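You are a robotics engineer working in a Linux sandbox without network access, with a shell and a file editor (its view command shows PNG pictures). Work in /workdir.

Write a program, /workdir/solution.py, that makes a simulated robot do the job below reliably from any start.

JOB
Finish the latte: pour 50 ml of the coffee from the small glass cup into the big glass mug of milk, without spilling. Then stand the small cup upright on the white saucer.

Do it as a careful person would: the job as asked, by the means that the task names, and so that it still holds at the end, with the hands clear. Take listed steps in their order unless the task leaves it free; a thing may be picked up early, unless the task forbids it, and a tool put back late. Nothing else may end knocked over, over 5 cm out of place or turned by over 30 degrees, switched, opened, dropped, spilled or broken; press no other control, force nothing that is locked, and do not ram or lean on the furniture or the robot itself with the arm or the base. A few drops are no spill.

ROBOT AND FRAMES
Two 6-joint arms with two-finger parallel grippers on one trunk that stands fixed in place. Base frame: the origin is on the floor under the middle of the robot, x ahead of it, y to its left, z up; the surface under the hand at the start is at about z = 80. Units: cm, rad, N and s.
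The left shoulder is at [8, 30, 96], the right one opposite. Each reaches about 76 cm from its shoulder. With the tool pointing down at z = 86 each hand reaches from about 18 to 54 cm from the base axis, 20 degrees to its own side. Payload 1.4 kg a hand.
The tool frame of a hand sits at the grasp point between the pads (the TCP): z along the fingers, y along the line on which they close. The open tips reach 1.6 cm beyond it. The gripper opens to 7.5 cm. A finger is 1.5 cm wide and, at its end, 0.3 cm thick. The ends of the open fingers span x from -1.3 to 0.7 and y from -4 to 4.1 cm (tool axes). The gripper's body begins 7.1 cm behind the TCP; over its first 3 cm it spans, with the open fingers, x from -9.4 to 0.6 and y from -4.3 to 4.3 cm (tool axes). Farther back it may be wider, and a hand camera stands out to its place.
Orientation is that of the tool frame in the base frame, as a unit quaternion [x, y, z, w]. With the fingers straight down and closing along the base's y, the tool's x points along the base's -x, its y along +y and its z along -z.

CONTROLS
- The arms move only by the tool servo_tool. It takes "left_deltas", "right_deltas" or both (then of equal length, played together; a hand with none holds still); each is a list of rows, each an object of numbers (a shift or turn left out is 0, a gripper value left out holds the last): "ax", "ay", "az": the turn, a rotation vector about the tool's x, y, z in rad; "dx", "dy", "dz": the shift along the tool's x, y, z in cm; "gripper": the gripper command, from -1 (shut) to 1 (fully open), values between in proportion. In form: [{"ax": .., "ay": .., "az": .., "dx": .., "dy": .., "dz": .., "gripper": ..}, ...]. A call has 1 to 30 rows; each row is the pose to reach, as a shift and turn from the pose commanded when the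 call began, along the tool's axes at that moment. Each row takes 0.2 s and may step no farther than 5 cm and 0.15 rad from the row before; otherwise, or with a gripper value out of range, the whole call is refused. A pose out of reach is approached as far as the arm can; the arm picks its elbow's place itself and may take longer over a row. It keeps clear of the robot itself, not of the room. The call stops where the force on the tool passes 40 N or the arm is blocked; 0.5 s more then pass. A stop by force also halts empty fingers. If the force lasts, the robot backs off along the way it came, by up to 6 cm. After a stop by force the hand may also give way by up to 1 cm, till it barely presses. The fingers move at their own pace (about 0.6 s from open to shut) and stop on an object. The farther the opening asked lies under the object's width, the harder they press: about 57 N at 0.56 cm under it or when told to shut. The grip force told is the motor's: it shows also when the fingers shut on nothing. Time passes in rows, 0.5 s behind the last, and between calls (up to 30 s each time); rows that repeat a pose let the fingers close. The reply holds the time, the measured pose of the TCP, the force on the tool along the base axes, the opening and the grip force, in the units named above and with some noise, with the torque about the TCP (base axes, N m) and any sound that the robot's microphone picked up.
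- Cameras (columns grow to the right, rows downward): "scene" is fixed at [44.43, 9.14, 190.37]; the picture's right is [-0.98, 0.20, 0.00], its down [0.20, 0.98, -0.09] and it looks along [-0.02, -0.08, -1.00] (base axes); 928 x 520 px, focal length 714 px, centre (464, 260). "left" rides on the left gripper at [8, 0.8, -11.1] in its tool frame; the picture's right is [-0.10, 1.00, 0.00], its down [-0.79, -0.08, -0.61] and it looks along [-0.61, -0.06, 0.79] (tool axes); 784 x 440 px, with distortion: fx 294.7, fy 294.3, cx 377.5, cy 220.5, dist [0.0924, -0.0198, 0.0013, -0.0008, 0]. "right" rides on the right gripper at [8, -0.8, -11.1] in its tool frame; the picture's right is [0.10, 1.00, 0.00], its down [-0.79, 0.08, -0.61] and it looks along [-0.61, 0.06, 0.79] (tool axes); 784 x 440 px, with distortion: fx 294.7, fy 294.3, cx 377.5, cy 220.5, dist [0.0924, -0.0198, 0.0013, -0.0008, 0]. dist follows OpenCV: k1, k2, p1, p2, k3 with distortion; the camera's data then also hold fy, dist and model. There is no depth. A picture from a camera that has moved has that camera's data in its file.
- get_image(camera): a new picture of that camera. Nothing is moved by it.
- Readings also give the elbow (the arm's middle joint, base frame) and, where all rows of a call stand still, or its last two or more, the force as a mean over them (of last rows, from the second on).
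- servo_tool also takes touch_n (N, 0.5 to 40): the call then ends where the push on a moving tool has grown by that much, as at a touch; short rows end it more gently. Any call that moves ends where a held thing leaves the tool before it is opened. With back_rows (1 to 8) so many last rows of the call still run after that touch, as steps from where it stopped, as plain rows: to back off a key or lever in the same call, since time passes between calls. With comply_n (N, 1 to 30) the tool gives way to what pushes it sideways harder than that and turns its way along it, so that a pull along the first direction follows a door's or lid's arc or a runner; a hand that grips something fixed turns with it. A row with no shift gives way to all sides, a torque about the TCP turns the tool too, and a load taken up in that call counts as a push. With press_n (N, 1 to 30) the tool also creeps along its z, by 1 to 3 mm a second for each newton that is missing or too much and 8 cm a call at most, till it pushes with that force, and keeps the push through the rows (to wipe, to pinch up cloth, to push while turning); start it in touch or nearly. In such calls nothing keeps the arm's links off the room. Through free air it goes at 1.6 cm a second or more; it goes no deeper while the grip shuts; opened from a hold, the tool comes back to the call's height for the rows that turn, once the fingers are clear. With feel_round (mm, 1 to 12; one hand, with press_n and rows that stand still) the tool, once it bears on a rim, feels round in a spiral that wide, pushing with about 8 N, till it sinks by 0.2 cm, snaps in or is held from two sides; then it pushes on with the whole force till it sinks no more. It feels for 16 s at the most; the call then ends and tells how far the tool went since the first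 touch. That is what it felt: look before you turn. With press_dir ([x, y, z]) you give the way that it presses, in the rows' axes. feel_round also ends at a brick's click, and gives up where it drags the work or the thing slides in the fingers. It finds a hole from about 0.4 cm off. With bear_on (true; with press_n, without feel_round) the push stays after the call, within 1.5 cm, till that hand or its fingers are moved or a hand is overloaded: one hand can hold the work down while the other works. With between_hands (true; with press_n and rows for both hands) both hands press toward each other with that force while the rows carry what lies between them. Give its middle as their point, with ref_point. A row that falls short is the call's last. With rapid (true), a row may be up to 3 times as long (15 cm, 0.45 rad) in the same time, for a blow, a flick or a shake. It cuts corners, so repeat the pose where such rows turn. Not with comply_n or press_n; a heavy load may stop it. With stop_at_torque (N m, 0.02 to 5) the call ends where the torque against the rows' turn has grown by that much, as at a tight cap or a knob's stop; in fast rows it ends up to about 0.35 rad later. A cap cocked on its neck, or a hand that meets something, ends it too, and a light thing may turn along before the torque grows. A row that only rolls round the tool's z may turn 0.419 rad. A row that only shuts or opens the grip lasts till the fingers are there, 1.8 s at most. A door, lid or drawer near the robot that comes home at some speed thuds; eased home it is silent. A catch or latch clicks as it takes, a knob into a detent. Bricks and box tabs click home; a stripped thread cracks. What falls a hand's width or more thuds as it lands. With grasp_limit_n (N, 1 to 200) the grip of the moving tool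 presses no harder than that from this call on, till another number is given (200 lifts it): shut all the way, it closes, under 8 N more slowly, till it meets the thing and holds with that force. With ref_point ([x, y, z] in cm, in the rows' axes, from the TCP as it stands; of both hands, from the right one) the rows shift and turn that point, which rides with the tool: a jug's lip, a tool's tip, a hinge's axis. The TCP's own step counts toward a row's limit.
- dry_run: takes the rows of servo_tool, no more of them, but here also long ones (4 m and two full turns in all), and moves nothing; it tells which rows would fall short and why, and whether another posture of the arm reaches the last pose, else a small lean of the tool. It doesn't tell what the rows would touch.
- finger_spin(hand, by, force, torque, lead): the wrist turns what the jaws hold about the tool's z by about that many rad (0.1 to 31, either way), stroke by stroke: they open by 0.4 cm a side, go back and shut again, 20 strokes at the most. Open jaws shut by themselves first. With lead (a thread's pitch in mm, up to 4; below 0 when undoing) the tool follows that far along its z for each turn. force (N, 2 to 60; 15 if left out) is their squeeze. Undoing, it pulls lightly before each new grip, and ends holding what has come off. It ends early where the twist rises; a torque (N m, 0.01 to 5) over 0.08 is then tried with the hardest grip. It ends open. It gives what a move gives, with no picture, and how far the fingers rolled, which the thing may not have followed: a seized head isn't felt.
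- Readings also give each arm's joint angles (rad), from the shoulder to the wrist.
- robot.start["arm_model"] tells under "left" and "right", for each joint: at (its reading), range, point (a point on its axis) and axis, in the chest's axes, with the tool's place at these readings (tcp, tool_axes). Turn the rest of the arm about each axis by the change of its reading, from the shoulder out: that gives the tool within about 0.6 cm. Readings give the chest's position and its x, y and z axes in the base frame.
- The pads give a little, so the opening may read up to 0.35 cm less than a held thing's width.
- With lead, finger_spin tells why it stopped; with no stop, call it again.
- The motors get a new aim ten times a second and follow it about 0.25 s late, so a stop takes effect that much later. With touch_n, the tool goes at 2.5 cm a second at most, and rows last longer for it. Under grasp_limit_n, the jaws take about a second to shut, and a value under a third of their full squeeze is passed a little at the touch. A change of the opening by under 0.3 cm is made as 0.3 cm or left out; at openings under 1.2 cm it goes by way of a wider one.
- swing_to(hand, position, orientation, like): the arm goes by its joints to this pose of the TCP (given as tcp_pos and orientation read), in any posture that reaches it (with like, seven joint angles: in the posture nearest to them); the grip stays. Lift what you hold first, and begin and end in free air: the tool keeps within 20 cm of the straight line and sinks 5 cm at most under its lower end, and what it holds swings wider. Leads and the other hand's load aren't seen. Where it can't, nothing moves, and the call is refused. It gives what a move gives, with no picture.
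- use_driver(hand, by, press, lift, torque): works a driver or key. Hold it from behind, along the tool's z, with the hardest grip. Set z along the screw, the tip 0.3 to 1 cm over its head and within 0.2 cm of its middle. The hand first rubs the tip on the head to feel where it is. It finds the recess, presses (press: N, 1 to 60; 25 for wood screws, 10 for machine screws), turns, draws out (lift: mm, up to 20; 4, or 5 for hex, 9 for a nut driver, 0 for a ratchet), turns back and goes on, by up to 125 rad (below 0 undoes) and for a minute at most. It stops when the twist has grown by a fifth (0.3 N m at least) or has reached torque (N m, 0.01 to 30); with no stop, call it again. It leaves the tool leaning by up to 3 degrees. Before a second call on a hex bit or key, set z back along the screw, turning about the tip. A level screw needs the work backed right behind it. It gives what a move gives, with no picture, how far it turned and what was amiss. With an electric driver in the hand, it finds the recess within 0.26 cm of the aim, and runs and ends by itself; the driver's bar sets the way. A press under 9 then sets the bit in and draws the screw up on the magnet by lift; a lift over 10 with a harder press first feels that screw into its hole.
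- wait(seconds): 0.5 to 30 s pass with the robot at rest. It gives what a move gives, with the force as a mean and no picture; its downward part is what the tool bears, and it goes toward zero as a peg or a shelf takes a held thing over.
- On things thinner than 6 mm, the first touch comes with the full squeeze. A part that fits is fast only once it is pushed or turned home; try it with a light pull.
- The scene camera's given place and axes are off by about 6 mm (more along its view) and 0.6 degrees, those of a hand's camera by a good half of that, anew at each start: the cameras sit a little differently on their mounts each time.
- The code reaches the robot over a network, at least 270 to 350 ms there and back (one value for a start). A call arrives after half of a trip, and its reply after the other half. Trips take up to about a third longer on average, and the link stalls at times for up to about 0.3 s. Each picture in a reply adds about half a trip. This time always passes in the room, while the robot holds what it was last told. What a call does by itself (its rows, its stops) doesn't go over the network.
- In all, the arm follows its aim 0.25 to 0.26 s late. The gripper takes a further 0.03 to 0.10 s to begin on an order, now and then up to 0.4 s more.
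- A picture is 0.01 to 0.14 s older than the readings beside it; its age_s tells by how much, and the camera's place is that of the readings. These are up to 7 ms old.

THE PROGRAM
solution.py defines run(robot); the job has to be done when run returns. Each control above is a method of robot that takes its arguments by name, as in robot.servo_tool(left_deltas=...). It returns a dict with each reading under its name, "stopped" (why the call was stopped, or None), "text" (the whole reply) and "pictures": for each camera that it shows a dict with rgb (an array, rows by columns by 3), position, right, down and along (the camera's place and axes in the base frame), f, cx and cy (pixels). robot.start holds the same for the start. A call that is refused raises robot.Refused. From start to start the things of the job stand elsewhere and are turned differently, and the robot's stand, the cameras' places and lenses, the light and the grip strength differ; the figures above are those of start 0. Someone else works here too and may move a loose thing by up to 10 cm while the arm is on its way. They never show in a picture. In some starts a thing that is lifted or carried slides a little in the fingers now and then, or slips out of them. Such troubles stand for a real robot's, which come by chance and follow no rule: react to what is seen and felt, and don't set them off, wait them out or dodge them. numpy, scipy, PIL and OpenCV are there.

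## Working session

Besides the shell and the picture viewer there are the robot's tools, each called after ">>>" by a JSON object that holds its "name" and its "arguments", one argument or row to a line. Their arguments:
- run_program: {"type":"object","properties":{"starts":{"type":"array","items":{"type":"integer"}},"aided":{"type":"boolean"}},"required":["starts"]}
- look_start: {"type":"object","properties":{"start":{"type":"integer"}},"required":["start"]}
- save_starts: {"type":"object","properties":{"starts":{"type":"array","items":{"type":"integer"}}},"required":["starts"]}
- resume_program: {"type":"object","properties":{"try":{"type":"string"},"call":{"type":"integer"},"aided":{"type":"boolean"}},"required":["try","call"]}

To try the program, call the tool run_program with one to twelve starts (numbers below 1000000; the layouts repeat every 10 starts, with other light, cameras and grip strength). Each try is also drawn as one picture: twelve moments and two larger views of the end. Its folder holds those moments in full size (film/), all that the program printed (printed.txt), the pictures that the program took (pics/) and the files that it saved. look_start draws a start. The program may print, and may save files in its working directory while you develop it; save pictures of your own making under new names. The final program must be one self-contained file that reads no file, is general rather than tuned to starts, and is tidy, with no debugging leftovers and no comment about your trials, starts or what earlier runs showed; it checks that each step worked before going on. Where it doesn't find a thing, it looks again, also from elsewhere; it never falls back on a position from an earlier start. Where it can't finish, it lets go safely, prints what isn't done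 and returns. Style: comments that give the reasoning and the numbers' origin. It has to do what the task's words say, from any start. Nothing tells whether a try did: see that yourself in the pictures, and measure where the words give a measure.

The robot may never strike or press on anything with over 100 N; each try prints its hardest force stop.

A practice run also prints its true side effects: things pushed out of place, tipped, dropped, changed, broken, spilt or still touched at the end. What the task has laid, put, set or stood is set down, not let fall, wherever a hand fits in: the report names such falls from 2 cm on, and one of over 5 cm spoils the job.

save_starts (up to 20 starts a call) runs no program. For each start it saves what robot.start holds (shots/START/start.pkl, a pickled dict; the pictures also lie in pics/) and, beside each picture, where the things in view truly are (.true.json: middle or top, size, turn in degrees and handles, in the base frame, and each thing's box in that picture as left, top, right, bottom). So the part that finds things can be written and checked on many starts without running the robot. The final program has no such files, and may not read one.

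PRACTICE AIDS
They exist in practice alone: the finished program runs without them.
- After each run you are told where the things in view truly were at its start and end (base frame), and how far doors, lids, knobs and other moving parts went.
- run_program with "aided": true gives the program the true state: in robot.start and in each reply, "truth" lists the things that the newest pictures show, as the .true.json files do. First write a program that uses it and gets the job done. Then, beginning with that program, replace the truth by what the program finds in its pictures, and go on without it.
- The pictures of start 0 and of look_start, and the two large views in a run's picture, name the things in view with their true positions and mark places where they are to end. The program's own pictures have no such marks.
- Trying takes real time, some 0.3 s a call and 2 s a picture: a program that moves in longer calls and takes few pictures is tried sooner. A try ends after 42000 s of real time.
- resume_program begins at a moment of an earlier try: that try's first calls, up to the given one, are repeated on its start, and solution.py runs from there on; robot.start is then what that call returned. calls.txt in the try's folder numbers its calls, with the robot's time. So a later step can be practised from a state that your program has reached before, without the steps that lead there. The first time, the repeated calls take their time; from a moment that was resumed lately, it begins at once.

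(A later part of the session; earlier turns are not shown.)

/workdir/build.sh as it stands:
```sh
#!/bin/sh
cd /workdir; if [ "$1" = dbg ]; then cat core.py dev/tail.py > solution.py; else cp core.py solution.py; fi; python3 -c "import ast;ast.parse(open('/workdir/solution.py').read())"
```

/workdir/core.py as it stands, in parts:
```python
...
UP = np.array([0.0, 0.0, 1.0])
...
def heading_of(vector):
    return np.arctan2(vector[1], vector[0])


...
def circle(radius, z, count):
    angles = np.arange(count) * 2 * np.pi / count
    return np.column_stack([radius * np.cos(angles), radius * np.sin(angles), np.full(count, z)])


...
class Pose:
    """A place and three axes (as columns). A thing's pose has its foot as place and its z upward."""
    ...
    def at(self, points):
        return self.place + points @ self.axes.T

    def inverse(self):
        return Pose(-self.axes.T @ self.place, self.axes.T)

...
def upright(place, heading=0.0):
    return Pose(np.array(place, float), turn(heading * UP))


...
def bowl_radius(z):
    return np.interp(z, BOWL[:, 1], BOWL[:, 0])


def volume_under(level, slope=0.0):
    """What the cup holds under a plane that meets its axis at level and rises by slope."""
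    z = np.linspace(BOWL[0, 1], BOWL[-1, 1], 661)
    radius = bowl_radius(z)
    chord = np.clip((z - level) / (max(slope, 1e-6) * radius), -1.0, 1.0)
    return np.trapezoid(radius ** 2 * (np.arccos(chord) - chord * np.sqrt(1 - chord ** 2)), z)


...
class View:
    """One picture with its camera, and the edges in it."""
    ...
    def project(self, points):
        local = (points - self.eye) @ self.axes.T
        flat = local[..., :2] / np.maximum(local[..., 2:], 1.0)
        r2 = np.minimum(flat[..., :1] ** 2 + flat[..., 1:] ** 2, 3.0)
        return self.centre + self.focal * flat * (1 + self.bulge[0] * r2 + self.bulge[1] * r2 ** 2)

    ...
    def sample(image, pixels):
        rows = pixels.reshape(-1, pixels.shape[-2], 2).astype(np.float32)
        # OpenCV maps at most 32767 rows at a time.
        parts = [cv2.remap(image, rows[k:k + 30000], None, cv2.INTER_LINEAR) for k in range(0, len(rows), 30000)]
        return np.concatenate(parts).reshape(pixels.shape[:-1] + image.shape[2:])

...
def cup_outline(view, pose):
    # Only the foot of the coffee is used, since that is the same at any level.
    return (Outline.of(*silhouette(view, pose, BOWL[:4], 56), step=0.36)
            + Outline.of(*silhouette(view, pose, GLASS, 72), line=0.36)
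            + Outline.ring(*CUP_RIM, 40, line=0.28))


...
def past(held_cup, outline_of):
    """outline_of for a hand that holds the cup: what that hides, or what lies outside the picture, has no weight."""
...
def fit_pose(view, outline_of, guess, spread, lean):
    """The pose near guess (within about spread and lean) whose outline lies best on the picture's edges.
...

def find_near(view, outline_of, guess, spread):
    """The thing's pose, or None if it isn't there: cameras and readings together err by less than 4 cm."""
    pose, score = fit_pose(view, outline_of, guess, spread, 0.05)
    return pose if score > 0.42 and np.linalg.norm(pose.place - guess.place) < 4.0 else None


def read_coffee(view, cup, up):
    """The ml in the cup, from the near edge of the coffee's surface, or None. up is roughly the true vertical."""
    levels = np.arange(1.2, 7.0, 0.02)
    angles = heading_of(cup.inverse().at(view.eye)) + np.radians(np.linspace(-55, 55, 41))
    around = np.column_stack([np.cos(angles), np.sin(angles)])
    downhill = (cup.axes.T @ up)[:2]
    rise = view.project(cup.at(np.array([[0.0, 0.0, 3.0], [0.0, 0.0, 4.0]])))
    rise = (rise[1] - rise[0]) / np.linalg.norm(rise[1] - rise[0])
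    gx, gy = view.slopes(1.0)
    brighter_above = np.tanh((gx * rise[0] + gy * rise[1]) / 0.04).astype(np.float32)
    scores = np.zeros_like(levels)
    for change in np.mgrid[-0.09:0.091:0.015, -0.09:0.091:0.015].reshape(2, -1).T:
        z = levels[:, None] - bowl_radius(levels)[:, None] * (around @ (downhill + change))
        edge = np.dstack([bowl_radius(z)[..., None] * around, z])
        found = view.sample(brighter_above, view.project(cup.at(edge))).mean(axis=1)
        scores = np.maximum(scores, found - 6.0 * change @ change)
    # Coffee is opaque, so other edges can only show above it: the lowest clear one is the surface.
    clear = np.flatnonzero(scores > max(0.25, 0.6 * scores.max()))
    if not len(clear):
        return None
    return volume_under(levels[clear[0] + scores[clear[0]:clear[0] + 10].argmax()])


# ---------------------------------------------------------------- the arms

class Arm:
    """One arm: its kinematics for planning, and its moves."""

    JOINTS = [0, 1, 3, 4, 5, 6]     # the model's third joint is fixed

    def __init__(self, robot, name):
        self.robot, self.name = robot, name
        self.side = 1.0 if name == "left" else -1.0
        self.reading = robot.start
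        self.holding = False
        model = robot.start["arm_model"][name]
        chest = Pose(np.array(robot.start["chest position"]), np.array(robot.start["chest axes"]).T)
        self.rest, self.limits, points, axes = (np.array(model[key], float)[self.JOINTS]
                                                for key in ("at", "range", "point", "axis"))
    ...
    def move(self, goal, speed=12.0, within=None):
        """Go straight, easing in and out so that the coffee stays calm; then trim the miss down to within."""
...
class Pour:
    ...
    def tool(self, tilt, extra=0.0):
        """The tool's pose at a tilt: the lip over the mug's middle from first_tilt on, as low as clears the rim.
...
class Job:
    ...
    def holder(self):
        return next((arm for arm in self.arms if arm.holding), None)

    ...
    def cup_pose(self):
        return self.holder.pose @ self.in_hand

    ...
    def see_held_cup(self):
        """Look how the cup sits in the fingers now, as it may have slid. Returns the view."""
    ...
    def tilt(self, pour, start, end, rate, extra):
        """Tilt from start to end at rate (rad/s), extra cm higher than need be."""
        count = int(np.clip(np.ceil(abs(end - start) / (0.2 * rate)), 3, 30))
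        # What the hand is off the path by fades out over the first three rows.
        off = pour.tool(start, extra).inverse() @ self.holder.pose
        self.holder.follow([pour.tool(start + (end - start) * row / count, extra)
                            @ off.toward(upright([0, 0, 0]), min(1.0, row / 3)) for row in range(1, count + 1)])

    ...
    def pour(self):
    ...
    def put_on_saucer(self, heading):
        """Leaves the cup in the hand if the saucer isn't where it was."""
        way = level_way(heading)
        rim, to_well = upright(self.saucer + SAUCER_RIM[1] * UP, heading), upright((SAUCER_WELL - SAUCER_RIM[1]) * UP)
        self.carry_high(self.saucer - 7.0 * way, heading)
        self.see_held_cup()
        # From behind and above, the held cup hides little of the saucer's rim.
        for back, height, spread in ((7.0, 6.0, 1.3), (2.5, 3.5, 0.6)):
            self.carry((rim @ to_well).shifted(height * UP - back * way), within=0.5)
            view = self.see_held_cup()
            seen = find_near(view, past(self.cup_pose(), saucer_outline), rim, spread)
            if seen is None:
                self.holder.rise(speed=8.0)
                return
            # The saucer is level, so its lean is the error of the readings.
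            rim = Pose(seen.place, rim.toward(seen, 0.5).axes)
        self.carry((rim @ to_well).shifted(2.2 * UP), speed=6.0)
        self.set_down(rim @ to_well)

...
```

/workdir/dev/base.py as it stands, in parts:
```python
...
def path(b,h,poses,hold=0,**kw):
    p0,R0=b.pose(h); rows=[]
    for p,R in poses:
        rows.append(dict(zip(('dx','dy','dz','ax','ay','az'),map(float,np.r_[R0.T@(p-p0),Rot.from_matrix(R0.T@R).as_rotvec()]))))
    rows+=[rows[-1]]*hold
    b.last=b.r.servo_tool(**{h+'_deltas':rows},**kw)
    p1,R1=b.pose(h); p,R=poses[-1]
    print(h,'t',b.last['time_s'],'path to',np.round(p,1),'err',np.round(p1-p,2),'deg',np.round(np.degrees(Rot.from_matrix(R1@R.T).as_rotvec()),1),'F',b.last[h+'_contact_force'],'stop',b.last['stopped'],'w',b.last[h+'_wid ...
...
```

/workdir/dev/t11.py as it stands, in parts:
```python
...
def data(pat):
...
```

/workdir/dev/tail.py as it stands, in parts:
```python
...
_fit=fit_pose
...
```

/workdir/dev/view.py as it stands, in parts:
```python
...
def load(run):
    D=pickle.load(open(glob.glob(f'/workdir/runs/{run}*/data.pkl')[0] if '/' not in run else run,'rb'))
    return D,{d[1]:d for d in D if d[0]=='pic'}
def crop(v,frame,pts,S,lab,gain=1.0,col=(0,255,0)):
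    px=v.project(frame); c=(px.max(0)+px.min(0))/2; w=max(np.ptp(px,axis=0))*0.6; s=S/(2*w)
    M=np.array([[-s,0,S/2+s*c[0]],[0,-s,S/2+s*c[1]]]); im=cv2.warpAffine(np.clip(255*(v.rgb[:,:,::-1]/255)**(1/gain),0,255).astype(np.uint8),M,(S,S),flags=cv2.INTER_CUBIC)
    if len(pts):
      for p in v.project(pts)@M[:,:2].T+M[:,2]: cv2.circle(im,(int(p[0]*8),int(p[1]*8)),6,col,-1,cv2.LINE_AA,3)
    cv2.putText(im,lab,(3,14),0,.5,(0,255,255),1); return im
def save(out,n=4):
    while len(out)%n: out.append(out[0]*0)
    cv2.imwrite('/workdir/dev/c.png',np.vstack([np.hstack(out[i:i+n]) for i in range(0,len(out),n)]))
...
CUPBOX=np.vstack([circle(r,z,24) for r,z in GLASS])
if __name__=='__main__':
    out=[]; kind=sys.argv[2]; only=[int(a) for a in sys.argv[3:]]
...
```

```bash
cd /workdir; python3 - <<'E'
s=open('core.py').read()
def rep(a,b,n=1):
    global s
    assert s.count(a)==n,(a,s.count(a)); s=s.replace(a,b)
rep('''def find_near(view, outline_of, guess, spread):
    """The thing's pose, or None if it isn't there: cameras and readings together err by less than 4 cm."""
    pose, score = fit_pose(view, outline_of, guess, spread, 0.05)
    return pose if score > 0.42 and''','''def find_near(view, outline_of, guess, spread, least=0.45):
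    """The thing's pose, or None if it isn't there: cameras and readings together err by less than 4 cm.

    Glass outlines score 0.55 to 0.7 where they fit, the saucer's 0.75 to 0.85.
    """
    pose, score = fit_pose(view, outline_of, guess, spread, 0.05)
    return pose if score > least and''')
rep("saucer_outline), rim, spread)","saucer_outline), rim, spread, least=0.55)")
open('core.py','w').write(s)
E
sed -i "s/^_PEEK=.*/_PEEK=True; _DUMP='after'/" dev/tail.py; ./build.sh dbg
```

```text
(no output)
```

>>> {"name": "run_program", "arguments": {
  "starts": [4,5],
  "aided": true
}}

```text
start 4: the program ran to its end; ended at 219 s after 106 calls; force stops 0; side effects: spilled 22 ml or g; espresso glass is still touched; something was spilt; picture: runs/013_start4/film.png
truly, at the start (base frame, cm): small glass cup middle [48.8, 1.1, 83.8], turned -46.0 degrees; double-wall glass mug middle [57.7, 14.6, 85.2], turned -100.0 degrees; saucer middle [51.9, -18.7, 81.0], turned -79.0 degrees; used vanilla coffee capsule middle [56.7, 38.7, 81.4], turned -86.0 degrees; steam machine drip tray middle [59.2, 48.3, 82.8], turned -55.0 degrees; steam wand middle [62.1, 45.8, 94.0], turned to 0.0 degrees (shut 0.0, open 72.0); steam machine brew button middle [58.8, 44.7, 103.1], slid to -0.0 (shut 0.0, open 0.2); folding cup shelf middle [55.1, 52.9, 94.5], turned to 92.0 degrees (shut 0.0, open 92.0); cup size dial middle [58.2, 44.5, 106.3], turned to -50.0 degrees (shut -50.0, open 50.0); dark coffee capsule middle [73.3, -32.1, 81.8], turned -38.0 degrees; steam machine power switch middle [69.2, 48.2, 87.3], turned to 22.0 degrees (shut -22.0, open 22.0); decaf coffee capsule middle [72.4, -41.6, 81.8], turned 55.0 degrees; milk thermometer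 middle [72.9, 29.0, 81.2], turned 103.0 degrees; steam machine capsule lid middle [62.7, 50.8, 110.5], turned to -0.0 degrees (shut 0.0, open 100.0); dark coffee capsule middle [77.8, -32.5, 81.8], turned 62.0 degrees; mild coffee capsule middle [77.7, -36.9, 81.8], turned 104.0 degrees
truly, at the end (base frame, cm): small glass cup middle [39.2, 23.2, 96.6], turned -40.0 degrees; double-wall glass mug middle [57.7, 14.7, 85.2], turned -100.0 degrees; saucer middle [51.9, -18.7, 81.0], turned -79.0 degrees; used vanilla coffee capsule middle [56.7, 38.7, 81.4], turned -86.0 degrees; steam machine brew button middle [58.8, 44.7, 103.1], slid to -0.0 (shut 0.0, open 0.2); cup size dial middle [58.2, 44.5, 106.3], turned to -50.0 degrees (shut -50.0, open 50.0); steam wand middle [62.1, 45.8, 94.0], turned to 0.0 degrees (shut 0.0, open 72.0); folding cup shelf middle [55.1, 52.9, 94.5], turned to 92.0 degrees (shut 0.0, open 92.0); steam machine drip tray middle [59.2, 48.3, 82.8], turned -55.0 degrees; steam machine capsule lid middle [62.7, 50.8, 110.5], turned to -0.0 degrees (shut 0.0, open 100.0); steam machine power switch middle [69.2, 48.2, 87.3], turned to 22.0 degrees (shut -22.0, open 22.0); milk thermometer middle [72.9, 29.0, 81.2], turned 103.0 degrees; decaf coffee capsule middle [72.4, -41.6, 81.8], turned 55.0 degrees; dark coffee capsule middle [73.3, -32.1, 81.8], turned -38.0 degrees
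truly, parts that move: steam wand turns from 0 (shut) to 72 (open) degrees: 0 at the start, 0 to 0 on the way, 0 at the end; steam machine brew button slides from 0 (shut) to 2 (open) mm: -0 at the start, -0 to -0 on the way, -0 at the end; folding cup shelf turns from 0 (shut) to 92 (open) degrees: 92 at the start, 92 to 92 on the way, 92 at the end; cup size dial turns from -50 (shut) to 50 (open) degrees: -50 at the start, -50 to -50 on the way, -50 at the end; steam machine power switch turns from -22 (shut) to 22 (open) degrees: 22 at the start, 22 to 22 on the way, 22 at the end; steam machine capsule lid turns from 0 (shut) to 100 (open) degrees: -0 at the start, -0 to -0 on the way, -0 at the end; milk spout turns from 0 (shut) to 75 (open) degrees: 0 at the start, 0 to 0 on the way, 0 at the end; froth dial turns from -60 (shut) to 60 (open) degrees: 60 at the start, 60 to 60 on the way, 60 at the end
the cup holds 69 ml
33.7 ml poured, 35.4 ml left in the cup
45.5 ml poured, 23.6 ml left in the cup
50.2 ml poured, 18.9 ml left in the cup
practice dump done

start 5: the program ran to its end; ended at 145 s after 58 calls; force stops 0; side effects: spilled 12 ml or g; espresso glass is still touched; something was spilt; picture: runs/013_start5/film.png
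truly, at the start (base frame, cm): small glass cup middle [40.0, 6.7, 83.8], turned 70.0 degrees; double-wall glass mug middle [60.0, 14.7, 85.2], turned -96.0 degrees; saucer middle [49.8, -21.9, 81.0], turned 72.0 degrees; steam machine drip tray middle [59.2, 48.3, 82.8], turned -55.0 degrees; steam wand middle [62.1, 45.8, 94.0], turned to 0.0 degrees (shut 0.0, open 72.0); steam machine brew button middle [58.8, 44.7, 103.1], slid to -0.0 (shut 0.0, open 0.2); folding cup shelf middle [55.1, 52.9, 94.5], turned to 92.0 degrees (shut 0.0, open 92.0); cup size dial middle [58.2, 44.5, 106.3], turned to -50.0 degrees (shut -50.0, open 50.0); dark coffee capsule middle [73.3, -32.1, 81.8], turned -38.0 degrees; steam machine power switch middle [69.2, 48.2, 87.3], turned to 22.0 degrees (shut -22.0, open 22.0); decaf coffee capsule middle [72.4, -41.6, 81.8], turned 55.0 degrees; milk thermometer middle [72.9, 29.0, 81.2], turned 103.0 degrees; steam machine capsule lid middle [62.7, 50.8, 110.5], turned to -0.0 degrees (shut 0.0, open 100.0); dark coffee capsule middle [77.8, -32.5, 81.8], turned 62.0 degrees; mild coffee capsule middle [77.7, -36.9, 81.8], turned 104.0 degrees; wooden capsule tray middle [77.5, -39.5, 80.9], turned -93.0 degrees
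truly, at the end (base frame, cm): small glass cup middle [36.7, 24.8, 97.1], turned 149.0 degrees; double-wall glass mug middle [60.0, 14.7, 85.2], turned -96.0 degrees; saucer middle [49.8, -21.9, 81.0], turned 72.0 degrees; used vanilla coffee capsule middle [56.7, 38.7, 81.4], turned -86.0 degrees; steam machine brew button middle [58.8, 44.7, 103.1], slid to -0.0 (shut 0.0, open 0.2); cup size dial middle [58.2, 44.5, 106.3], turned to -50.0 degrees (shut -50.0, open 50.0); steam wand middle [62.1, 45.8, 94.0], turned to 0.0 degrees (shut 0.0, open 72.0); folding cup shelf middle [55.1, 52.9, 94.5], turned to 92.0 degrees (shut 0.0, open 92.0); steam machine drip tray middle [59.2, 48.3, 82.8], turned -55.0 degrees; steam machine capsule lid middle [62.7, 50.8, 110.5], turned to -0.0 degrees (shut 0.0, open 100.0); steam machine power switch middle [69.2, 48.2, 87.3], turned to 22.0 degrees (shut -22.0, open 22.0); milk thermometer middle [72.9, 29.0, 81.2], turned 103.0 degrees; decaf coffee capsule middle [72.4, -41.6, 81.8], turned 55.0 degrees
truly, parts that move: steam wand turns from 0 (shut) to 72 (open) degrees: 0 at the start, 0 to 0 on the way, 0 at the end; steam machine brew button slides from 0 (shut) to 2 (open) mm: -0 at the start, -0 to -0 on the way, -0 at the end; folding cup shelf turns from 0 (shut) to 92 (open) degrees: 92 at the start, 92 to 92 on the way, 92 at the end; cup size dial turns from -50 (shut) to 50 (open) degrees: -50 at the start, -50 to -50 on the way, -50 at the end; steam machine power switch turns from -22 (shut) to 22 (open) degrees: 22 at the start, 22 to 22 on the way, 22 at the end; steam machine capsule lid turns from 0 (shut) to 100 (open) degrees: -0 at the start, -0 to -0 on the way, -0 at the end; frother button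 slides from 0 (shut) to 2 (open) mm: -0 at the start, -0 to -0 on the way, -0 at the end; milk spout turns from 0 (shut) to 75 (open) degrees: 0 at the start, 0 to 0 on the way, 0 at the end
the cup holds 67 ml
31.9 ml poured, 35.4 ml left in the cup
42.1 ml poured, 25.2 ml left in the cup
58.3 ml poured, 9.0 ml left in the cup
practice dump done
```

```bash
cd /workdir; python3 dev/sum.py 013; grep -E 'FIT|SURVEY|CHOOSE|release|grip' runs/013_start4/log.txt | cut -c1-140 | head -32; python3 dev/view.py 013_start4,013_start5 level
```

```text
== 013_start4 218.9 s
  scores {'approach': (9, 0.58, 0.69), 'see_held_cup': (17, 0.33, 0.66), 'aim': (6, 0.65, 0.67)}
   left -19 handle rel -23 | left -19 handle rel -29
   levels [('21', '69.1'), ('78', '35.4'), ('87', '23.6'), ('96', '18.9')]
   140.0 TILT heading 15 skew 45 30.0->63.9 reached 63.2 lip-mug [0.21, -0.08, 3.62] TRUE tilt 63 lip [-0.6, -0.8, 3.6] gap 1.7
   159.2 TILT heading 15 skew 45 30.0->71.5 reached 70.8 lip-mug [0.25, 0.22, 2.76] TRUE tilt 69 lip [-0.2, -0.5, 2.8] gap 1.3
   178.7 TILT heading 15 skew 45 30.0->72.9 reached 71.9 lip-mug [0.31, 0.02, 3.22] TRUE tilt 72 lip [-0.4, -0.6, 3.0] gap 1.8
   198.3 TILT heading -10 skew 45 57.3->106.0 reached 105.4 lip-mug [0.02, -0.28, 3.16] TRUE tilt 104 lip [-18.9, -10.3, -1.7] gap 15.2
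   tcp in cup x -1.83 0.2 z 3.5 5.75 rot 7.8
   set_down steps .......| surveys 4
== 013_start5 144.9 s
  scores {'approach': (3, 0.63, 0.69), 'see_held_cup': (15, 0.35, 0.62), 'aim': (6, 0.63, 0.68)}
   left -96 handle rel 162
   levels [('16', '67.2'), ('30', '35.4'), ('39', '25.1'), ('48', '8.98')]
   63.5 TILT heading 17 skew 45 30.0->64.9 reached 64.4 lip-mug [0.15, -0.32, 4.28] TRUE tilt 64 lip [-0.9, -0.9, 4.0] gap 2.2
   82.4 TILT heading 17 skew 45 30.0->73.8 reached 73.1 lip-mug [0.34, 0.02, 3.45] TRUE tilt 73 lip [-0.3, -0.6, 3.2] gap 2.1
   102.8 TILT heading 17 skew 45 30.0->77.2 reached 76.5 lip-mug [0.12, -0.08, 3.07] TRUE tilt 78 lip [-0.6, -0.5, 2.7] gap 2.0
   123.5 TILT heading -10 skew 45 57.3->106.0 reached 105.2 lip-mug [0.13, -0.15, 3.69] TRUE tilt 107 lip [-20.9, -8.9, -1.4] gap 16.4
   tcp in cup x -0.11 0.32 z 3.11 3.22 rot 7.3
   set_down steps  surveys 2
   8.0 SURVEY [[47.2, 2.4, 80.0], [57.4, 16.5, 80.0], [51.7, -18.6, 80.0], -42.0]
   8.0 CHOOSE_GRASP ('left', -19, 'handle rel', -23)
  23.6 FIT 10 approach score 0.67 at [47.85, 0.77, 81.18] d [0.65, -1.63, 1.18] lean [-1.6, 2.2, 0.0] [([48.8, 1.1, 83.8], -46.0, 0)]
  27.7 FIT 13 approach score 0.64 at [47.38, 1.12, 81.25] d [-0.48, 0.35, 0.07] lean [-2.4, -0.7, 0.1] [([48.8, 1.1, 83.8], -46.0, 0)]
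  30.8 FIT 15 approach score 0.58 at [47.49, 1.13, 80.96] d [0.12, 0.01, -0.29] lean [-1.2, -1.0, 0.1] [([48.8, 1.1, 83.8], -46.0, 0)]
  34.2 FIT 18 approach score 0.63 at [47.43, 1.13, 80.92] d [-0.07, -0.0, -0.04] lean [-1.4, -1.7, 0.1] [([48.8, 1.1, 83.8], -46.0, 0)]
  37.7 # 19 left 1 grip<pick_up<pour<_p [47.28, 1.52, 84.37] w 5.25 7.2 F [-0.5, 0.7, 1.0] 
  38.9 # 20 left 2 grip<pick_up<pour<_p [47.28, 1.53, 84.36] w 5.18 51.7 F [-1.5, -0.2, 1.8] 
  38.9 FIT 21 see_held_cup score 0.63 at [47.47, 1.25, 80.93] d [0.15, -0.12, 0.17] lean [-0.6, -0.3, 0.0] [([48.8, 1.2, 83.8], -45.0, 0)]
  45.1 FIT 24 see_held_cup score 0.33 at [46.38, 2.35, 92.87] d [0.19, 0.03, -0.32] lean [0.7, 0.1, -0.0] [([48.6, 1.8, 94.3], -46.0, 10)]
  45.1 FIT 24 see_held_cup score 0.64 at [48.37, 1.63, 91.11] d [2.18, -0.69, -0.57] lean [-1.9, -4.9, 0.2] [([48.6, 1.8, 94.3], -46.0, 10)]
  45.1 SURVEY [None, [57.4, 16.5, 80.0], [51.7, -18.6, 80.0], None]
  52.1 FIT 28 see_held_cup score 0.66 at [42.29, 0.07, 93.97] d [-0.01, 0.05, 0.28] lean [0.3, -0.7, 0.0] [([42.7, 0.2, 97.2], -53.0, 7)]
  59.5 FIT 31 see_held_cup score 0.64 at [42.21, -0.11, 83.66] d [0.08, 0.01, 0.16] lean [0.1, -0.6, -0.0] [([42.6, 0.0, 87.0], -53.0, 7)]
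  70.3 # 39 left 1 release<set_down<put_aside<pour [40.39, 0.61, 86.08] w 7.49 0.0 F [0.4, -0.4, -1.5] 
  78.8 SURVEY [[41.5, 0.9, 80.0], [57.4, 16.5, 80.0], [51.7, -18.6, 80.0], -48.0]
  78.8 CHOOSE_GRASP ('left', -19, 'handle rel', -29)
  94.2 FIT 48 approach score 0.69 at [42.13, -0.33, 81.08] d [0.63, -1.23, 1.08] lean [-2.5, 3.0, -0.0] [([43.0, -0.1, 83.8], -55.0, 0)]
  98.3 FIT 51 approach score 0.65 at [42.14, -0.21, 80.99] d [0.02, 0.12, -0.1] lean [-2.3, -0.4, 0.1] [([43.0, -0.1, 83.8], -55.0, 0)]
 102.6 FIT 54 approach score 0.62 at [41.79, -0.04, 80.93] d [-0.36, 0.18, -0.06] lean [-1.6, -1.6, 0.1] [([43.0, -0.1, 83.8], -55.0, 0)]
 107.6 FIT 58 approach score 0.66 at [41.75, -0.17, 81.03] d [-0.03, -0.13, 0.1] lean [-1.3, -2.2, 0.1] [([43.0, -0.1, 83.8], -55.0, 0)]
 109.8 FIT 60 approach score 0.65 at [41.65, -0.19, 81.03] d [-0.1, -0.02, 0.01] lean [-0.5, -0.7, 0.0] [([43.0, -0.1, 83.8], -55.0, 0)]
 113.4 # 61 left 1 grip<pick_up<pour<_p [41.66, 0.06, 84.97] w 5.34 13.4 F [1.3, -2.2, -0.4] 
 115.2 # 62 left 2 grip<pick_up<pour<_p [41.68, 0.1, 84.97] w 5.31 50.9 F [2.2, -1.5, -0.4] 
 115.2 FIT 63 see_held_cup score 0.61 at [41.72, -0.11, 81.08] d [0.02, 0.05, -0.05] lean [0.2, 0.5, -0.0] [([43.1, 0.0, 83.8], -55.0, 0)]
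 120.9 FIT 66 see_held_cup score 0.59 at [40.84, 0.87, 92.92] d [0.04, 0.03, -0.02] lean [-0.1, -0.2, 0.0] [([42.2, 0.8, 95.6], -55.0, 3)]
 120.9 SURVEY [None, [57.4, 16.5, 80.0], [51.7, -18.6, 80.0], None]
 132.6 FIT 71 see_held_cup score 0.62 at [53.8, 10.77, 93.74] d [0.04, -0.08, -0.11] lean [-0.5, -0.1, 0.2] [([55.9, 12.4, 96.1], -22.0, 29)
 132.6 FIT 71 aim score 0.66 at [58.13, 15.71, 90.88] d [0.73, -0.79, 0.58] lean [-3.2, -1.4, 0.0] [([55.9, 12.4, 96.1], -22.0, 29)]
 135.7 FIT 73 see_held_cup score 0.6 at [54.82, 10.06, 94.81] d [0.02, 0.12, -0.03] lean [0.2, -0.1, 0.0] [([57.0, 11.8, 97.2], -22.0, 29)]
 135.7 FIT 73 aim score 0.67 at [58.06, 15.42, 90.95] d [-0.06, -0.29, 0.06] lean [-3.2, -1.3, 0.0] [([57.0, 11.8, 97.2], -22.0, 29)]
 146.5 FIT 78 see_held_cup score 0.6 at [54.64, 9.64, 93.96] d [-0.08, 0.04, -0.05] lean [0.3, 0.0, 0.0] [([56.2, 9.9, 96.8], -20.0, 5)]
```

View /workdir/dev/c.png

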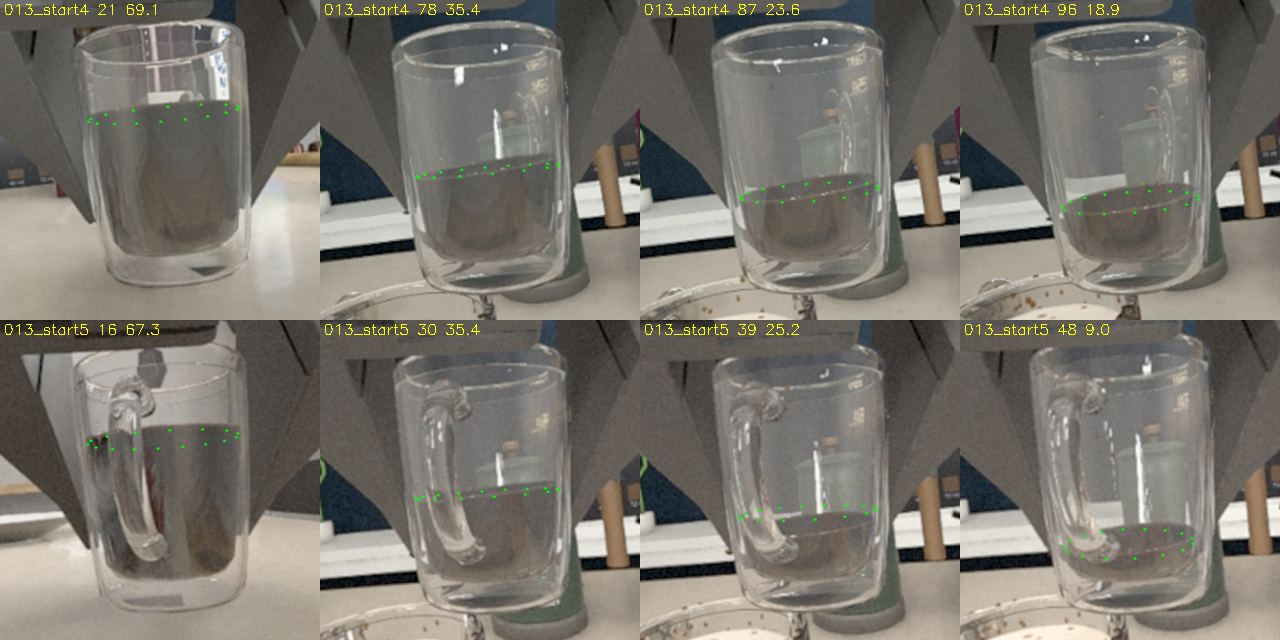

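```bash
cd /workdir
cat > dev/t12.py <<'E'
import sys; sys.path.insert(0,'/workdir/dev')
from view import *
out=[]
for run,n in (('013_start5',39),('013_start5',41),('013_start4',87),('012_start2',37),('011',37),('011',39)):
    D,P=load(run); c=Pose(*[d for d in D if d[0]=='fit' and d[1]==n and d[2]=='see_held_cup'][-1][4]); v=View(P[n][3])
    px=v.sample(v.rgb,v.project(c.at(np.array([[[0,0,1.5],[0,1,1.5],[0,-1,1.5]]])))).mean((0,1)); v.rgb=np.clip(90+(v.rgb/px-1)*170,0,255)
    out.append(crop(v,c.at(CUPBOX*[1,1,.85]),[],426,f'{run} {n}'))
save(out,3)
E
python3 dev/t12.py
```

```text
(no output)
```

View /workdir/dev/c.png

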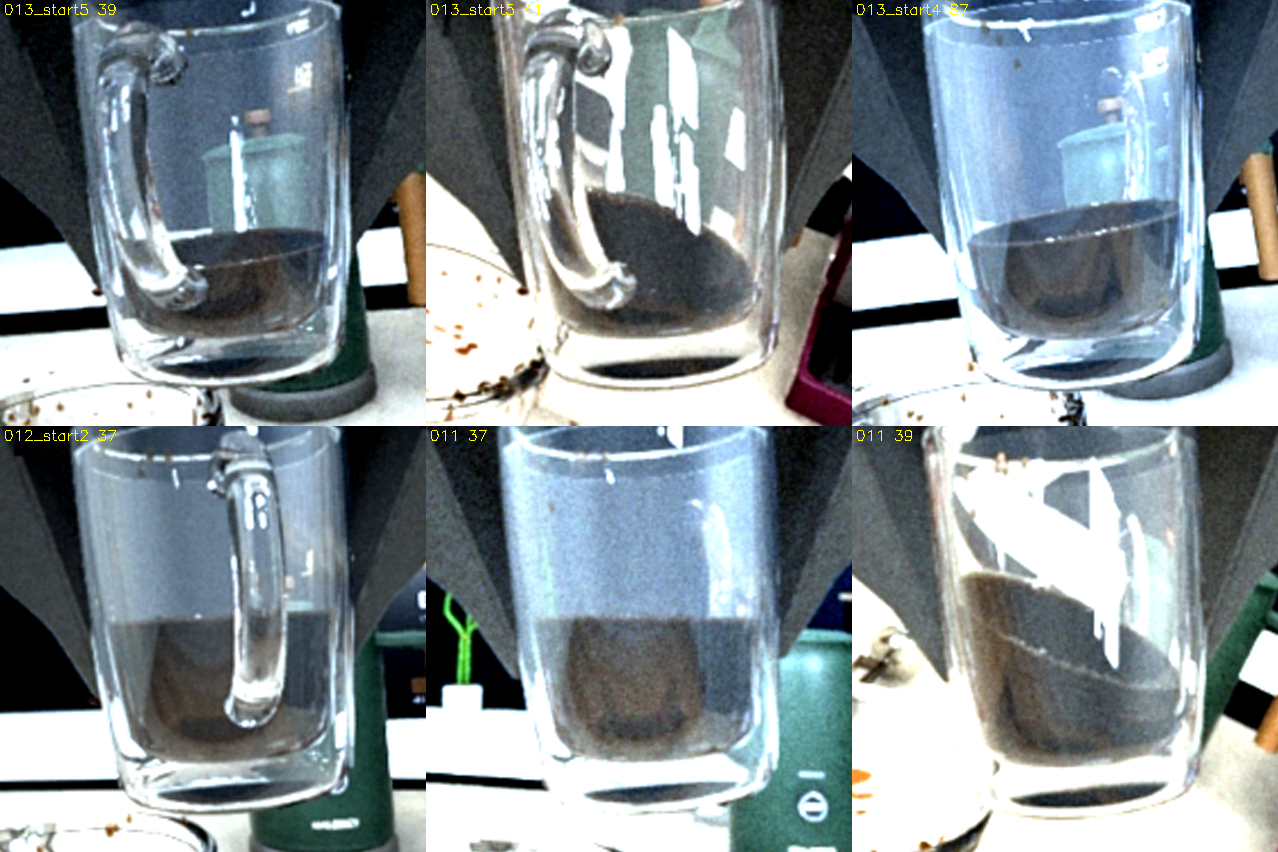

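```bash
cd /workdir; python3 - <<'E'
s=open('core.py').read()
i=s.index("def read_coffee("); j=s.index("# ---------------------------------------------------------------- the arms")
s=s[:i]+'''def read_coffee(view, cup, up):
    """The ml in the cup and how clearly they show (0 to 1). up is the true vertical to within 5 degrees.

    The coffee is darker than anything seen through the empty glass above it. Its upper border in the
    picture is the surface's near edge if the camera is below the surface, and else the far edge, in
    which case the near one shows as a thin bright line.
    """
    levels = np.arange(1.2, 7.0, 0.02)[:, None]
    eye = cup.inverse().at(view.eye)
    across = np.arcsin(np.linspace(-0.88, 0.88, 41))
    near, far = (np.column_stack([np.cos(a), np.sin(a)]) for a in heading_of(eye) + np.array([across, np.pi - across]))
    foot, top = view.project(cup.at(np.outer([2.0, 5.0], UP)))
    rise = (top - foot) / np.linalg.norm(top - foot)
    smooth = cv2.GaussianBlur(view.shade, (0, 0), 0.9)

    def shades(around, downhill):
        """Just under, on and just over (2 pixels) the surface's edge at each level."""
        z = levels - bowl_radius(levels) * (around @ downhill)
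        z = levels - bowl_radius(z) * (around @ downhill)
        pixels = view.project(cup.at(np.dstack([bowl_radius(z)[..., None] * around, z])))
        return np.array([view.sample(smooth, pixels + step * rise) for step in (-2.0, 0.0, 2.0)])

    expected = (cup.axes.T @ up)[:2] / (cup.axes.T @ up)[2]
    best = (-np.inf, 0.0, 0.0)
    for change in np.mgrid[-0.09:0.091:0.015, -0.09:0.091:0.015].reshape(2, -1).T:
        downhill = expected + change
        from_above = levels < eye[2] + eye[:2] @ downhill
        under, on, over = front = shades(near, downhill)
        line = np.tanh((on - np.maximum(under, over)) / 0.03 + 0.3).clip(0.0).mean(axis=1) * from_above[:, 0]
        under, on, over = np.where(from_above, shades(far, downhill), front)
        # The border is where the shade is steepest, which the unsaturated term brings out.
        border = (0.8 * np.tanh((over - under) / 0.06) + 0.2 * np.tanh((over - under) / 0.4)).mean(axis=1)
        scores = border + 0.3 * line - 5.0 * change @ change
        best = max(best, (scores.max(), levels[scores.argmax(), 0], np.linalg.norm(downhill)))
    return volume_under(best[1], best[2]), best[0]


'''+s[j:]
open('core.py','w').write(s)
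E
cat > dev/t13.py <<'E'
import sys,glob; sys.path.insert(0,'/workdir/dev')
from view import *
for f in sorted(sum([glob.glob(f'/workdir/runs/{p}*/data.pkl') for p in sys.argv[1].split(',')],[])):
    D,P=load(f); F={}
    for d in D:
        if d[0]=='fit' and d[2]=='see_held_cup' and (d[1] not in F or d[5]>F[d[1]][5]): F[d[1]]=d
    L={d[1]:d[4] for d in D if d[0]=='level'}; o=[]
    for n,d in F.items():
        c=Pose(*d[4]); v,s=read_coffee(View(P[n][3]),c,UP)[:2]
        o.append(f"{n}{'*' if n in L else 't' if c.axes[2,2]<0.95 else ''}:{v:.1f}({s:.2f})")
    print(f.split('/')[-2],' '.join(o))
E
time python3 dev/t13.py 011,012,013
```

```text
011_start0 25*:70.2(0.98) 28:69.5(0.98) 33t:70.9(0.96) 37*:34.4(0.91) 39t:34.3(1.05) 41t:35.0(1.06) 45*:20.5(1.00) 47t:19.9(1.09) 49t:19.9(1.08) 53*:17.1(1.01) 60:10.6(0.96) 63:18.9(0.98) 66:18.9(1.04) 92:21.1(0.90) 95:7.9(0.62) 99:17.1(0.70) 102:17.4(0.74) 104:17.4(0.68)
012_start1 20*:70.2(0.92) 23:69.9(0.91) 28t:71.6(0.91) 30t:68.0(0.85) 32t:72.4(0.81) 36*:28.8(0.90) 38t:33.7(0.80) 40t:33.4(0.77) 44*:20.5(0.70) 52:18.9(0.58) 55:18.9(0.66) 90:20.2(1.04) 93:19.5(0.86) 96:18.9(0.89) 99:19.5(0.92) 102:18.6(0.84)
012_start2 23*:70.6(0.85) 26:69.9(0.80) 31t:72.0(0.81) 33t:72.0(0.83) 37*:37.2(0.79) 39t:36.7(0.77) 43*:19.9(0.62) 45t:20.1(0.73) 47t:20.2(0.79) 49t:20.2(0.78) 53*:16.5(0.67) 61:7.8(0.70) 64:16.8(0.67) 92:17.4(0.94) 95:17.1(0.87) 98:17.7(0.80) 101:15.6(0.75) 104:16.2(0.73)
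012_start3 23*:68.4(0.97) 26:68.4(0.96) 30t:70.4(0.85) 32t:70.1(0.99) 36*:46.3(0.88) 38t:44.2(1.08) 40t:43.5(1.00) 44*:18.6(0.91) 51:22.4(1.04) 54:16.5(1.01) 57:16.5(1.00)
013_start4 21*:67.6(0.92) 24:75.9(1.00) 28:74.4(1.13) 31:74.4(1.19) 63:67.6(0.92) 66:67.6(0.88) 71t:70.8(0.88) 73t:71.2(0.83) 78*:38.2(1.12) 80t:37.6(0.94) 82t:38.0(0.91) 87*:26.2(1.13) 89t:26.0(1.10) 91t:26.4(1.04) 96*:21.1(1.16) 104:43.1(0.61)
013_start5 16*:68.4(0.95) 19:68.4(0.91) 23t:76.9(0.61) 25t:74.3(0.69) 30*:37.5(0.89) 32t:38.1(0.80) 34t:38.1(0.69) 39*:19.5(0.99) 41t:21.4(0.81) 43t:19.1(0.79) 48*:12.3(0.95) 56:38.9(0.62)
real	1m14.264s
user	1m14.040s
sys	0m0.323s
```

```bash
cd /workdir; cat > dev/lev.py <<'E'
import sys,glob,inspect; sys.path.insert(0,'/workdir/dev')
from view import *
import core
src=inspect.getsource(core.read_coffee).replace("np.linalg.norm(downhill)))","np.linalg.norm(downhill),tuple(downhill)))").replace("best[0]\n","best[0],best\n")
ns=dict(vars(core)); exec(src,ns); rc=ns['read_coffee']
def held(run):
    D,P=load(run); F={}
    for d in D:
        if d[0]=='fit' and d[2]=='see_held_cup' and (d[1] not in F or d[5]>F[d[1]][5]): F[d[1]]=d
    return F,P
def tile(v,c,up,lab,S=320):
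    vol,s,b=rc(v,c,up); a=circle(1,0,20)[:,:2]; z=b[1]-bowl_radius(b[1])*(a@b[3]); z=b[1]-bowl_radius(z)*(a@b[3])
    pts=np.vstack([np.column_stack([bowl_radius(z)[:,None]*a,z]),cup_outline(v,c).points[::3]])
    px=v.sample(v.rgb,v.project(c.at(np.array([[[0,0,1.4],[0,1,1.4],[0,-1,1.4]]])))).mean((0,1)); v.rgb=np.clip(80+(v.rgb/px-1)*120,0,255)
    return crop(v,c.at(CUPBOX),c.at(pts),S,f'{lab} {vol:.1f} {s:.2f}')
if __name__=='__main__':
    out=[]
    for a in sys.argv[1:]:
        run,ns_=a.split(':'); F,P=held(run)
        for n in map(int,ns_.split(',')): out.append(tile(View(P[n][3]),Pose(*F[n][4]),UP,f'{run[-1]} {n}'))
    save(out)
E
python3 dev/lev.py 011:60,95,92 012_start2:61 012_start1:36,44 012_start3:51,54 013_start4:21,28 013_start5:23,56
```

```text
(no output)
```

View /workdir/dev/c.png

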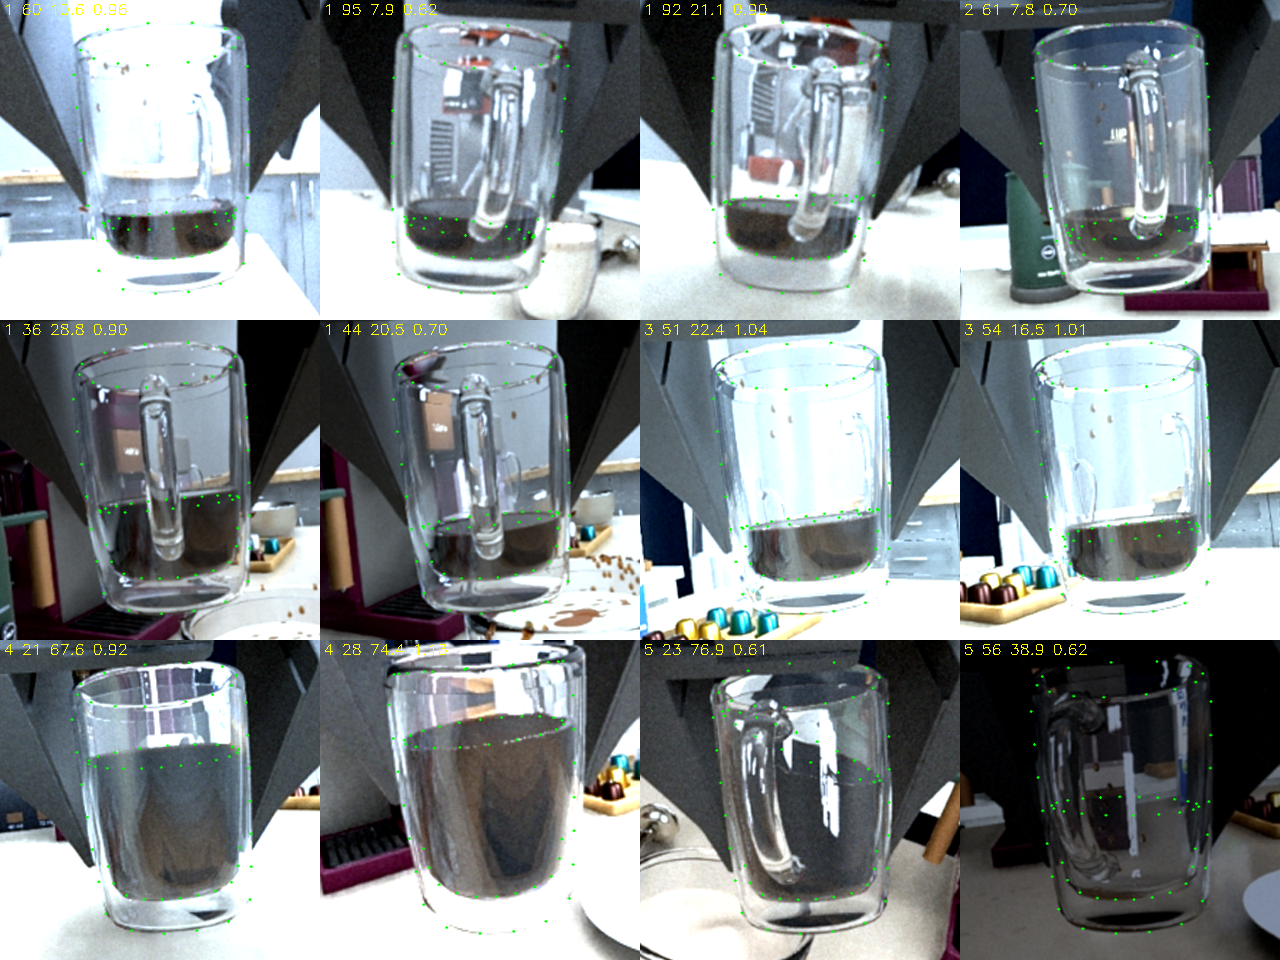

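```bash
cd /workdir; cp dev/tail.py dev/tail_base.py; cat >> dev/tail.py <<'E'
# ---- study of reading tilts
_ps=Job.pour_stages
def _study(s,pour):
    pour.first_tilt=0.65; t0=0.0
    for t in (0.45,0.25,0.0,-0.28):
        s.tilt(pour,t0,t,0.25,2.5); t0=t; v=s.see_held_cup(); m,sc=_fit(v,past(s.cup_pose(),mug_outline),upright(pour.rim),1.0,0.05)
        c=s.cup_pose(); _DATA.append(('study',_S['picn'],t,(c.place,c.axes),(m.place,m.axes),sc,s.poured))
    s.tilt(pour,t0,0.0,0.25,2.0)
def _ps2(s,pour):
    s._pour=pour; s.holder.move(pour.tool(0.0,2.0),speed=8.0,within=1.0); _study(s,pour); return _ps(s,pour)
def _meas(s,view,up):
    v=read_coffee(view,s.cup_pose(),up)[0]
    if hasattr(s,'_pour'): _study(s,s._pour)
    return v
Job.pour_stages=_ps2; Job.measure=_meas
E
./build.sh dbg
```

```text
(no output)
```

>>> {"name": "run_program", "arguments": {
  "starts": [16,27],
  "aided": true
}}

```text
start 16: the program ran to its end; ended at 186 s after 82 calls; force stops 0; side effects: spilled 21 ml or g; espresso glass is still touched; something was spilt; picture: runs/014_start16/film.png
truly, at the start (base frame, cm): small glass cup middle [42.7, 10.4, 83.8], turned 118.0 degrees; double-wall glass mug middle [58.3, 20.1, 85.2], turned -59.0 degrees; saucer middle [58.8, -11.1, 81.0], turned -120.0 degrees; used vanilla coffee capsule middle [61.7, 43.7, 81.4], turned -86.0 degrees; steam machine drip tray middle [64.2, 53.3, 82.8], turned -55.0 degrees; steam machine brew button middle [63.8, 49.7, 103.1], slid to -0.0 (shut 0.0, open 0.2); steam wand middle [67.1, 50.8, 94.0], turned to 0.0 degrees (shut 0.0, open 72.0); folding cup shelf middle [60.1, 57.9, 94.5], turned to 92.0 degrees (shut 0.0, open 92.0); cup size dial middle [63.2, 49.5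, 106.3], turned to -50.0 degrees (shut -50.0, open 50.0); decaf coffee capsule middle [77.4, -36.6, 81.8], turned 55.0 degrees; dark coffee capsule middle [78.3, -27.1, 81.8], turned -38.0 degrees; steam machine power switch middle [74.2, 53.2, 87.3], turned to 22.0 degrees (shut -22.0, open 22.0); milk thermometer middle [77.9, 34.0, 81.2], turned 103.0 degrees; mild coffee capsule middle [82.7, -31.9, 81.8], turned 104.0 degrees; decaf coffee capsule middle [82.3, -36.8, 81.8], turned -180.0 degrees; dark coffee capsule middle [82.8, -27.5, 81.8], turned 62.0 degrees
truly, at the end (base frame, cm): small glass cup middle [36.9, 24.1, 96.7], turned 171.0 degrees; double-wall glass mug middle [58.3, 20.1, 85.2], turned -59.0 degrees; saucer middle [58.8, -11.1, 81.0], turned -120.0 degrees; used vanilla coffee capsule middle [61.7, 43.7, 81.4], turned -86.0 degrees; steam machine brew button middle [63.8, 49.7, 103.1], slid to -0.0 (shut 0.0, open 0.2); cup size dial middle [63.2, 49.5, 106.3], turned to -50.0 degrees (shut -50.0, open 50.0); steam wand middle [67.1, 50.8, 94.0], turned to 0.0 degrees (shut 0.0, open 72.0); folding cup shelf middle [60.1, 57.9, 94.5], turned to 92.0 degrees (shut 0.0, open 92.0); steam machine drip tray middle [64.2, 53.3, 82.8], turned -55.0 degrees
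truly, parts that move: steam machine brew button slides from 0 (shut) to 2 (open) mm: -0 at the start, -0 to -0 on the way, -0 at the end; steam wand turns from 0 (shut) to 72 (open) degrees: 0 at the start, 0 to 0 on the way, 0 at the end; folding cup shelf turns from 0 (shut) to 92 (open) degrees: 92 at the start, 92 to 92 on the way, 92 at the end; cup size dial turns from -50 (shut) to 50 (open) degrees: -50 at the start, -50 to -50 on the way, -50 at the end; steam machine power switch turns from -22 (shut) to 22 (open) degrees: 22 at the start, 22 to 22 on the way, 22 at the end; steam machine capsule lid turns from 0 (shut) to 100 (open) degrees: -0 at the start, -0 to -0 on the way, -0 at the end; milk spout turns from 0 (shut) to 75 (open) degrees: 0 at the start, 0 to 0 on the way, 0 at the end; froth dial turns from -60 (shut) to 60 (open) degrees: 60 at the start, 60 to 60 on the way, 60 at the end
the cup holds 69 ml
29.9 ml poured, 38.9 ml left in the cup
48.0 ml poured, 20.8 ml left in the cup
practice dump done

start 27: the program ran to its end; ended at 290 s after 130 calls; force stops 0; side effects: spilled 19 ml or g; espresso glass is still touched; something was spilt; picture: runs/014_start27/film.png
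truly, at the start (base frame, cm): small glass cup middle [34.7, 5.9, 83.8], turned -121.0 degrees; double-wall glass mug middle [59.5, 3.9, 85.2], turned 120.0 degrees; saucer middle [57.5, -19.5, 81.0], turned 104.0 degrees; used vanilla coffee capsule middle [61.7, 38.7, 81.4], turned -86.0 degrees; steam machine drip tray middle [64.2, 48.3, 82.8], turned -55.0 degrees; folding cup shelf middle [60.1, 52.9, 94.5], turned to 92.0 degrees (shut 0.0, open 92.0); steam wand middle [67.1, 45.8, 94.0], turned to 0.0 degrees (shut 0.0, open 72.0); steam machine power switch middle [74.2, 48.2, 87.3], turned to 22.0 degrees (shut -22.0, open 22.0); dark coffee capsule middle [78.3, -32.1, 81.8], turned -38.0 degrees; decaf coffee capsule middle [77.4, -41.6, 81.8], turned 55.0 degrees; milk thermometer middle [77.9, 29.0, 81.2], turned 103.0 degrees; dark coffee capsule middle [82.8, -32.5, 81.8], turned 62.0 degrees; mild coffee capsule middle [82.7, -36.9, 81.8], turned 104.0 degrees; wooden capsule tray middle [82.5, -39.5, 80.9], turned -93.0 degrees; decaf coffee capsule middle [82.3, -41.8, 81.8], turned -180.0 degrees; steam espresso machine middle [76.4, 56.8, 95.6], turned -55.0 degrees
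truly, at the end (base frame, cm): small glass cup middle [37.2, 23.4, 97.6], turned 15.0 degrees; double-wall glass mug middle [59.5, 3.9, 85.2], turned 120.0 degrees; saucer middle [57.5, -19.5, 81.0], turned 104.0 degrees; used vanilla coffee capsule middle [61.7, 38.7, 81.4], turned -86.0 degrees; folding cup shelf middle [60.1, 52.9, 94.5], turned to 92.0 degrees (shut 0.0, open 92.0); steam wand middle [67.1, 45.8, 94.0], turned to 0.0 degrees (shut 0.0, open 72.0); steam machine drip tray middle [64.2, 48.3, 82.8], turned -55.0 degrees
truly, parts that move: folding cup shelf turns from 0 (shut) to 92 (open) degrees: 92 at the start, 92 to 92 on the way, 92 at the end; steam wand turns from 0 (shut) to 72 (open) degrees: 0 at the start, 0 to 0 on the way, 0 at the end; steam machine power switch turns from -22 (shut) to 22 (open) degrees: 22 at the start, 22 to 22 on the way, 22 at the end; milk spout turns from 0 (shut) to 75 (open) degrees: 0 at the start, 0 to 0 on the way, 0 at the end; froth dial turns from -60 (shut) to 60 (open) degrees: 60 at the start, 60 to 60 on the way, 60 at the end; frother button slides from 0 (shut) to 2 (open) mm: -0 at the start, -0 to -0 on the way, -0 at the end; latte machine capsule lid turns from 0 (shut) to 85 (open) degrees: -0 at the start, -0 to -0 on the way, -0 at the end; espresso button slides from 0 (shut) to 2 (open) mm: -0 at the start, -0 to -0 on the way, -0 at the end
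the cup holds 69 ml
23.2 ml poured, 46.0 ml left in the cup
48.7 ml poured, 20.5 ml left in the cup
practice dump done
```

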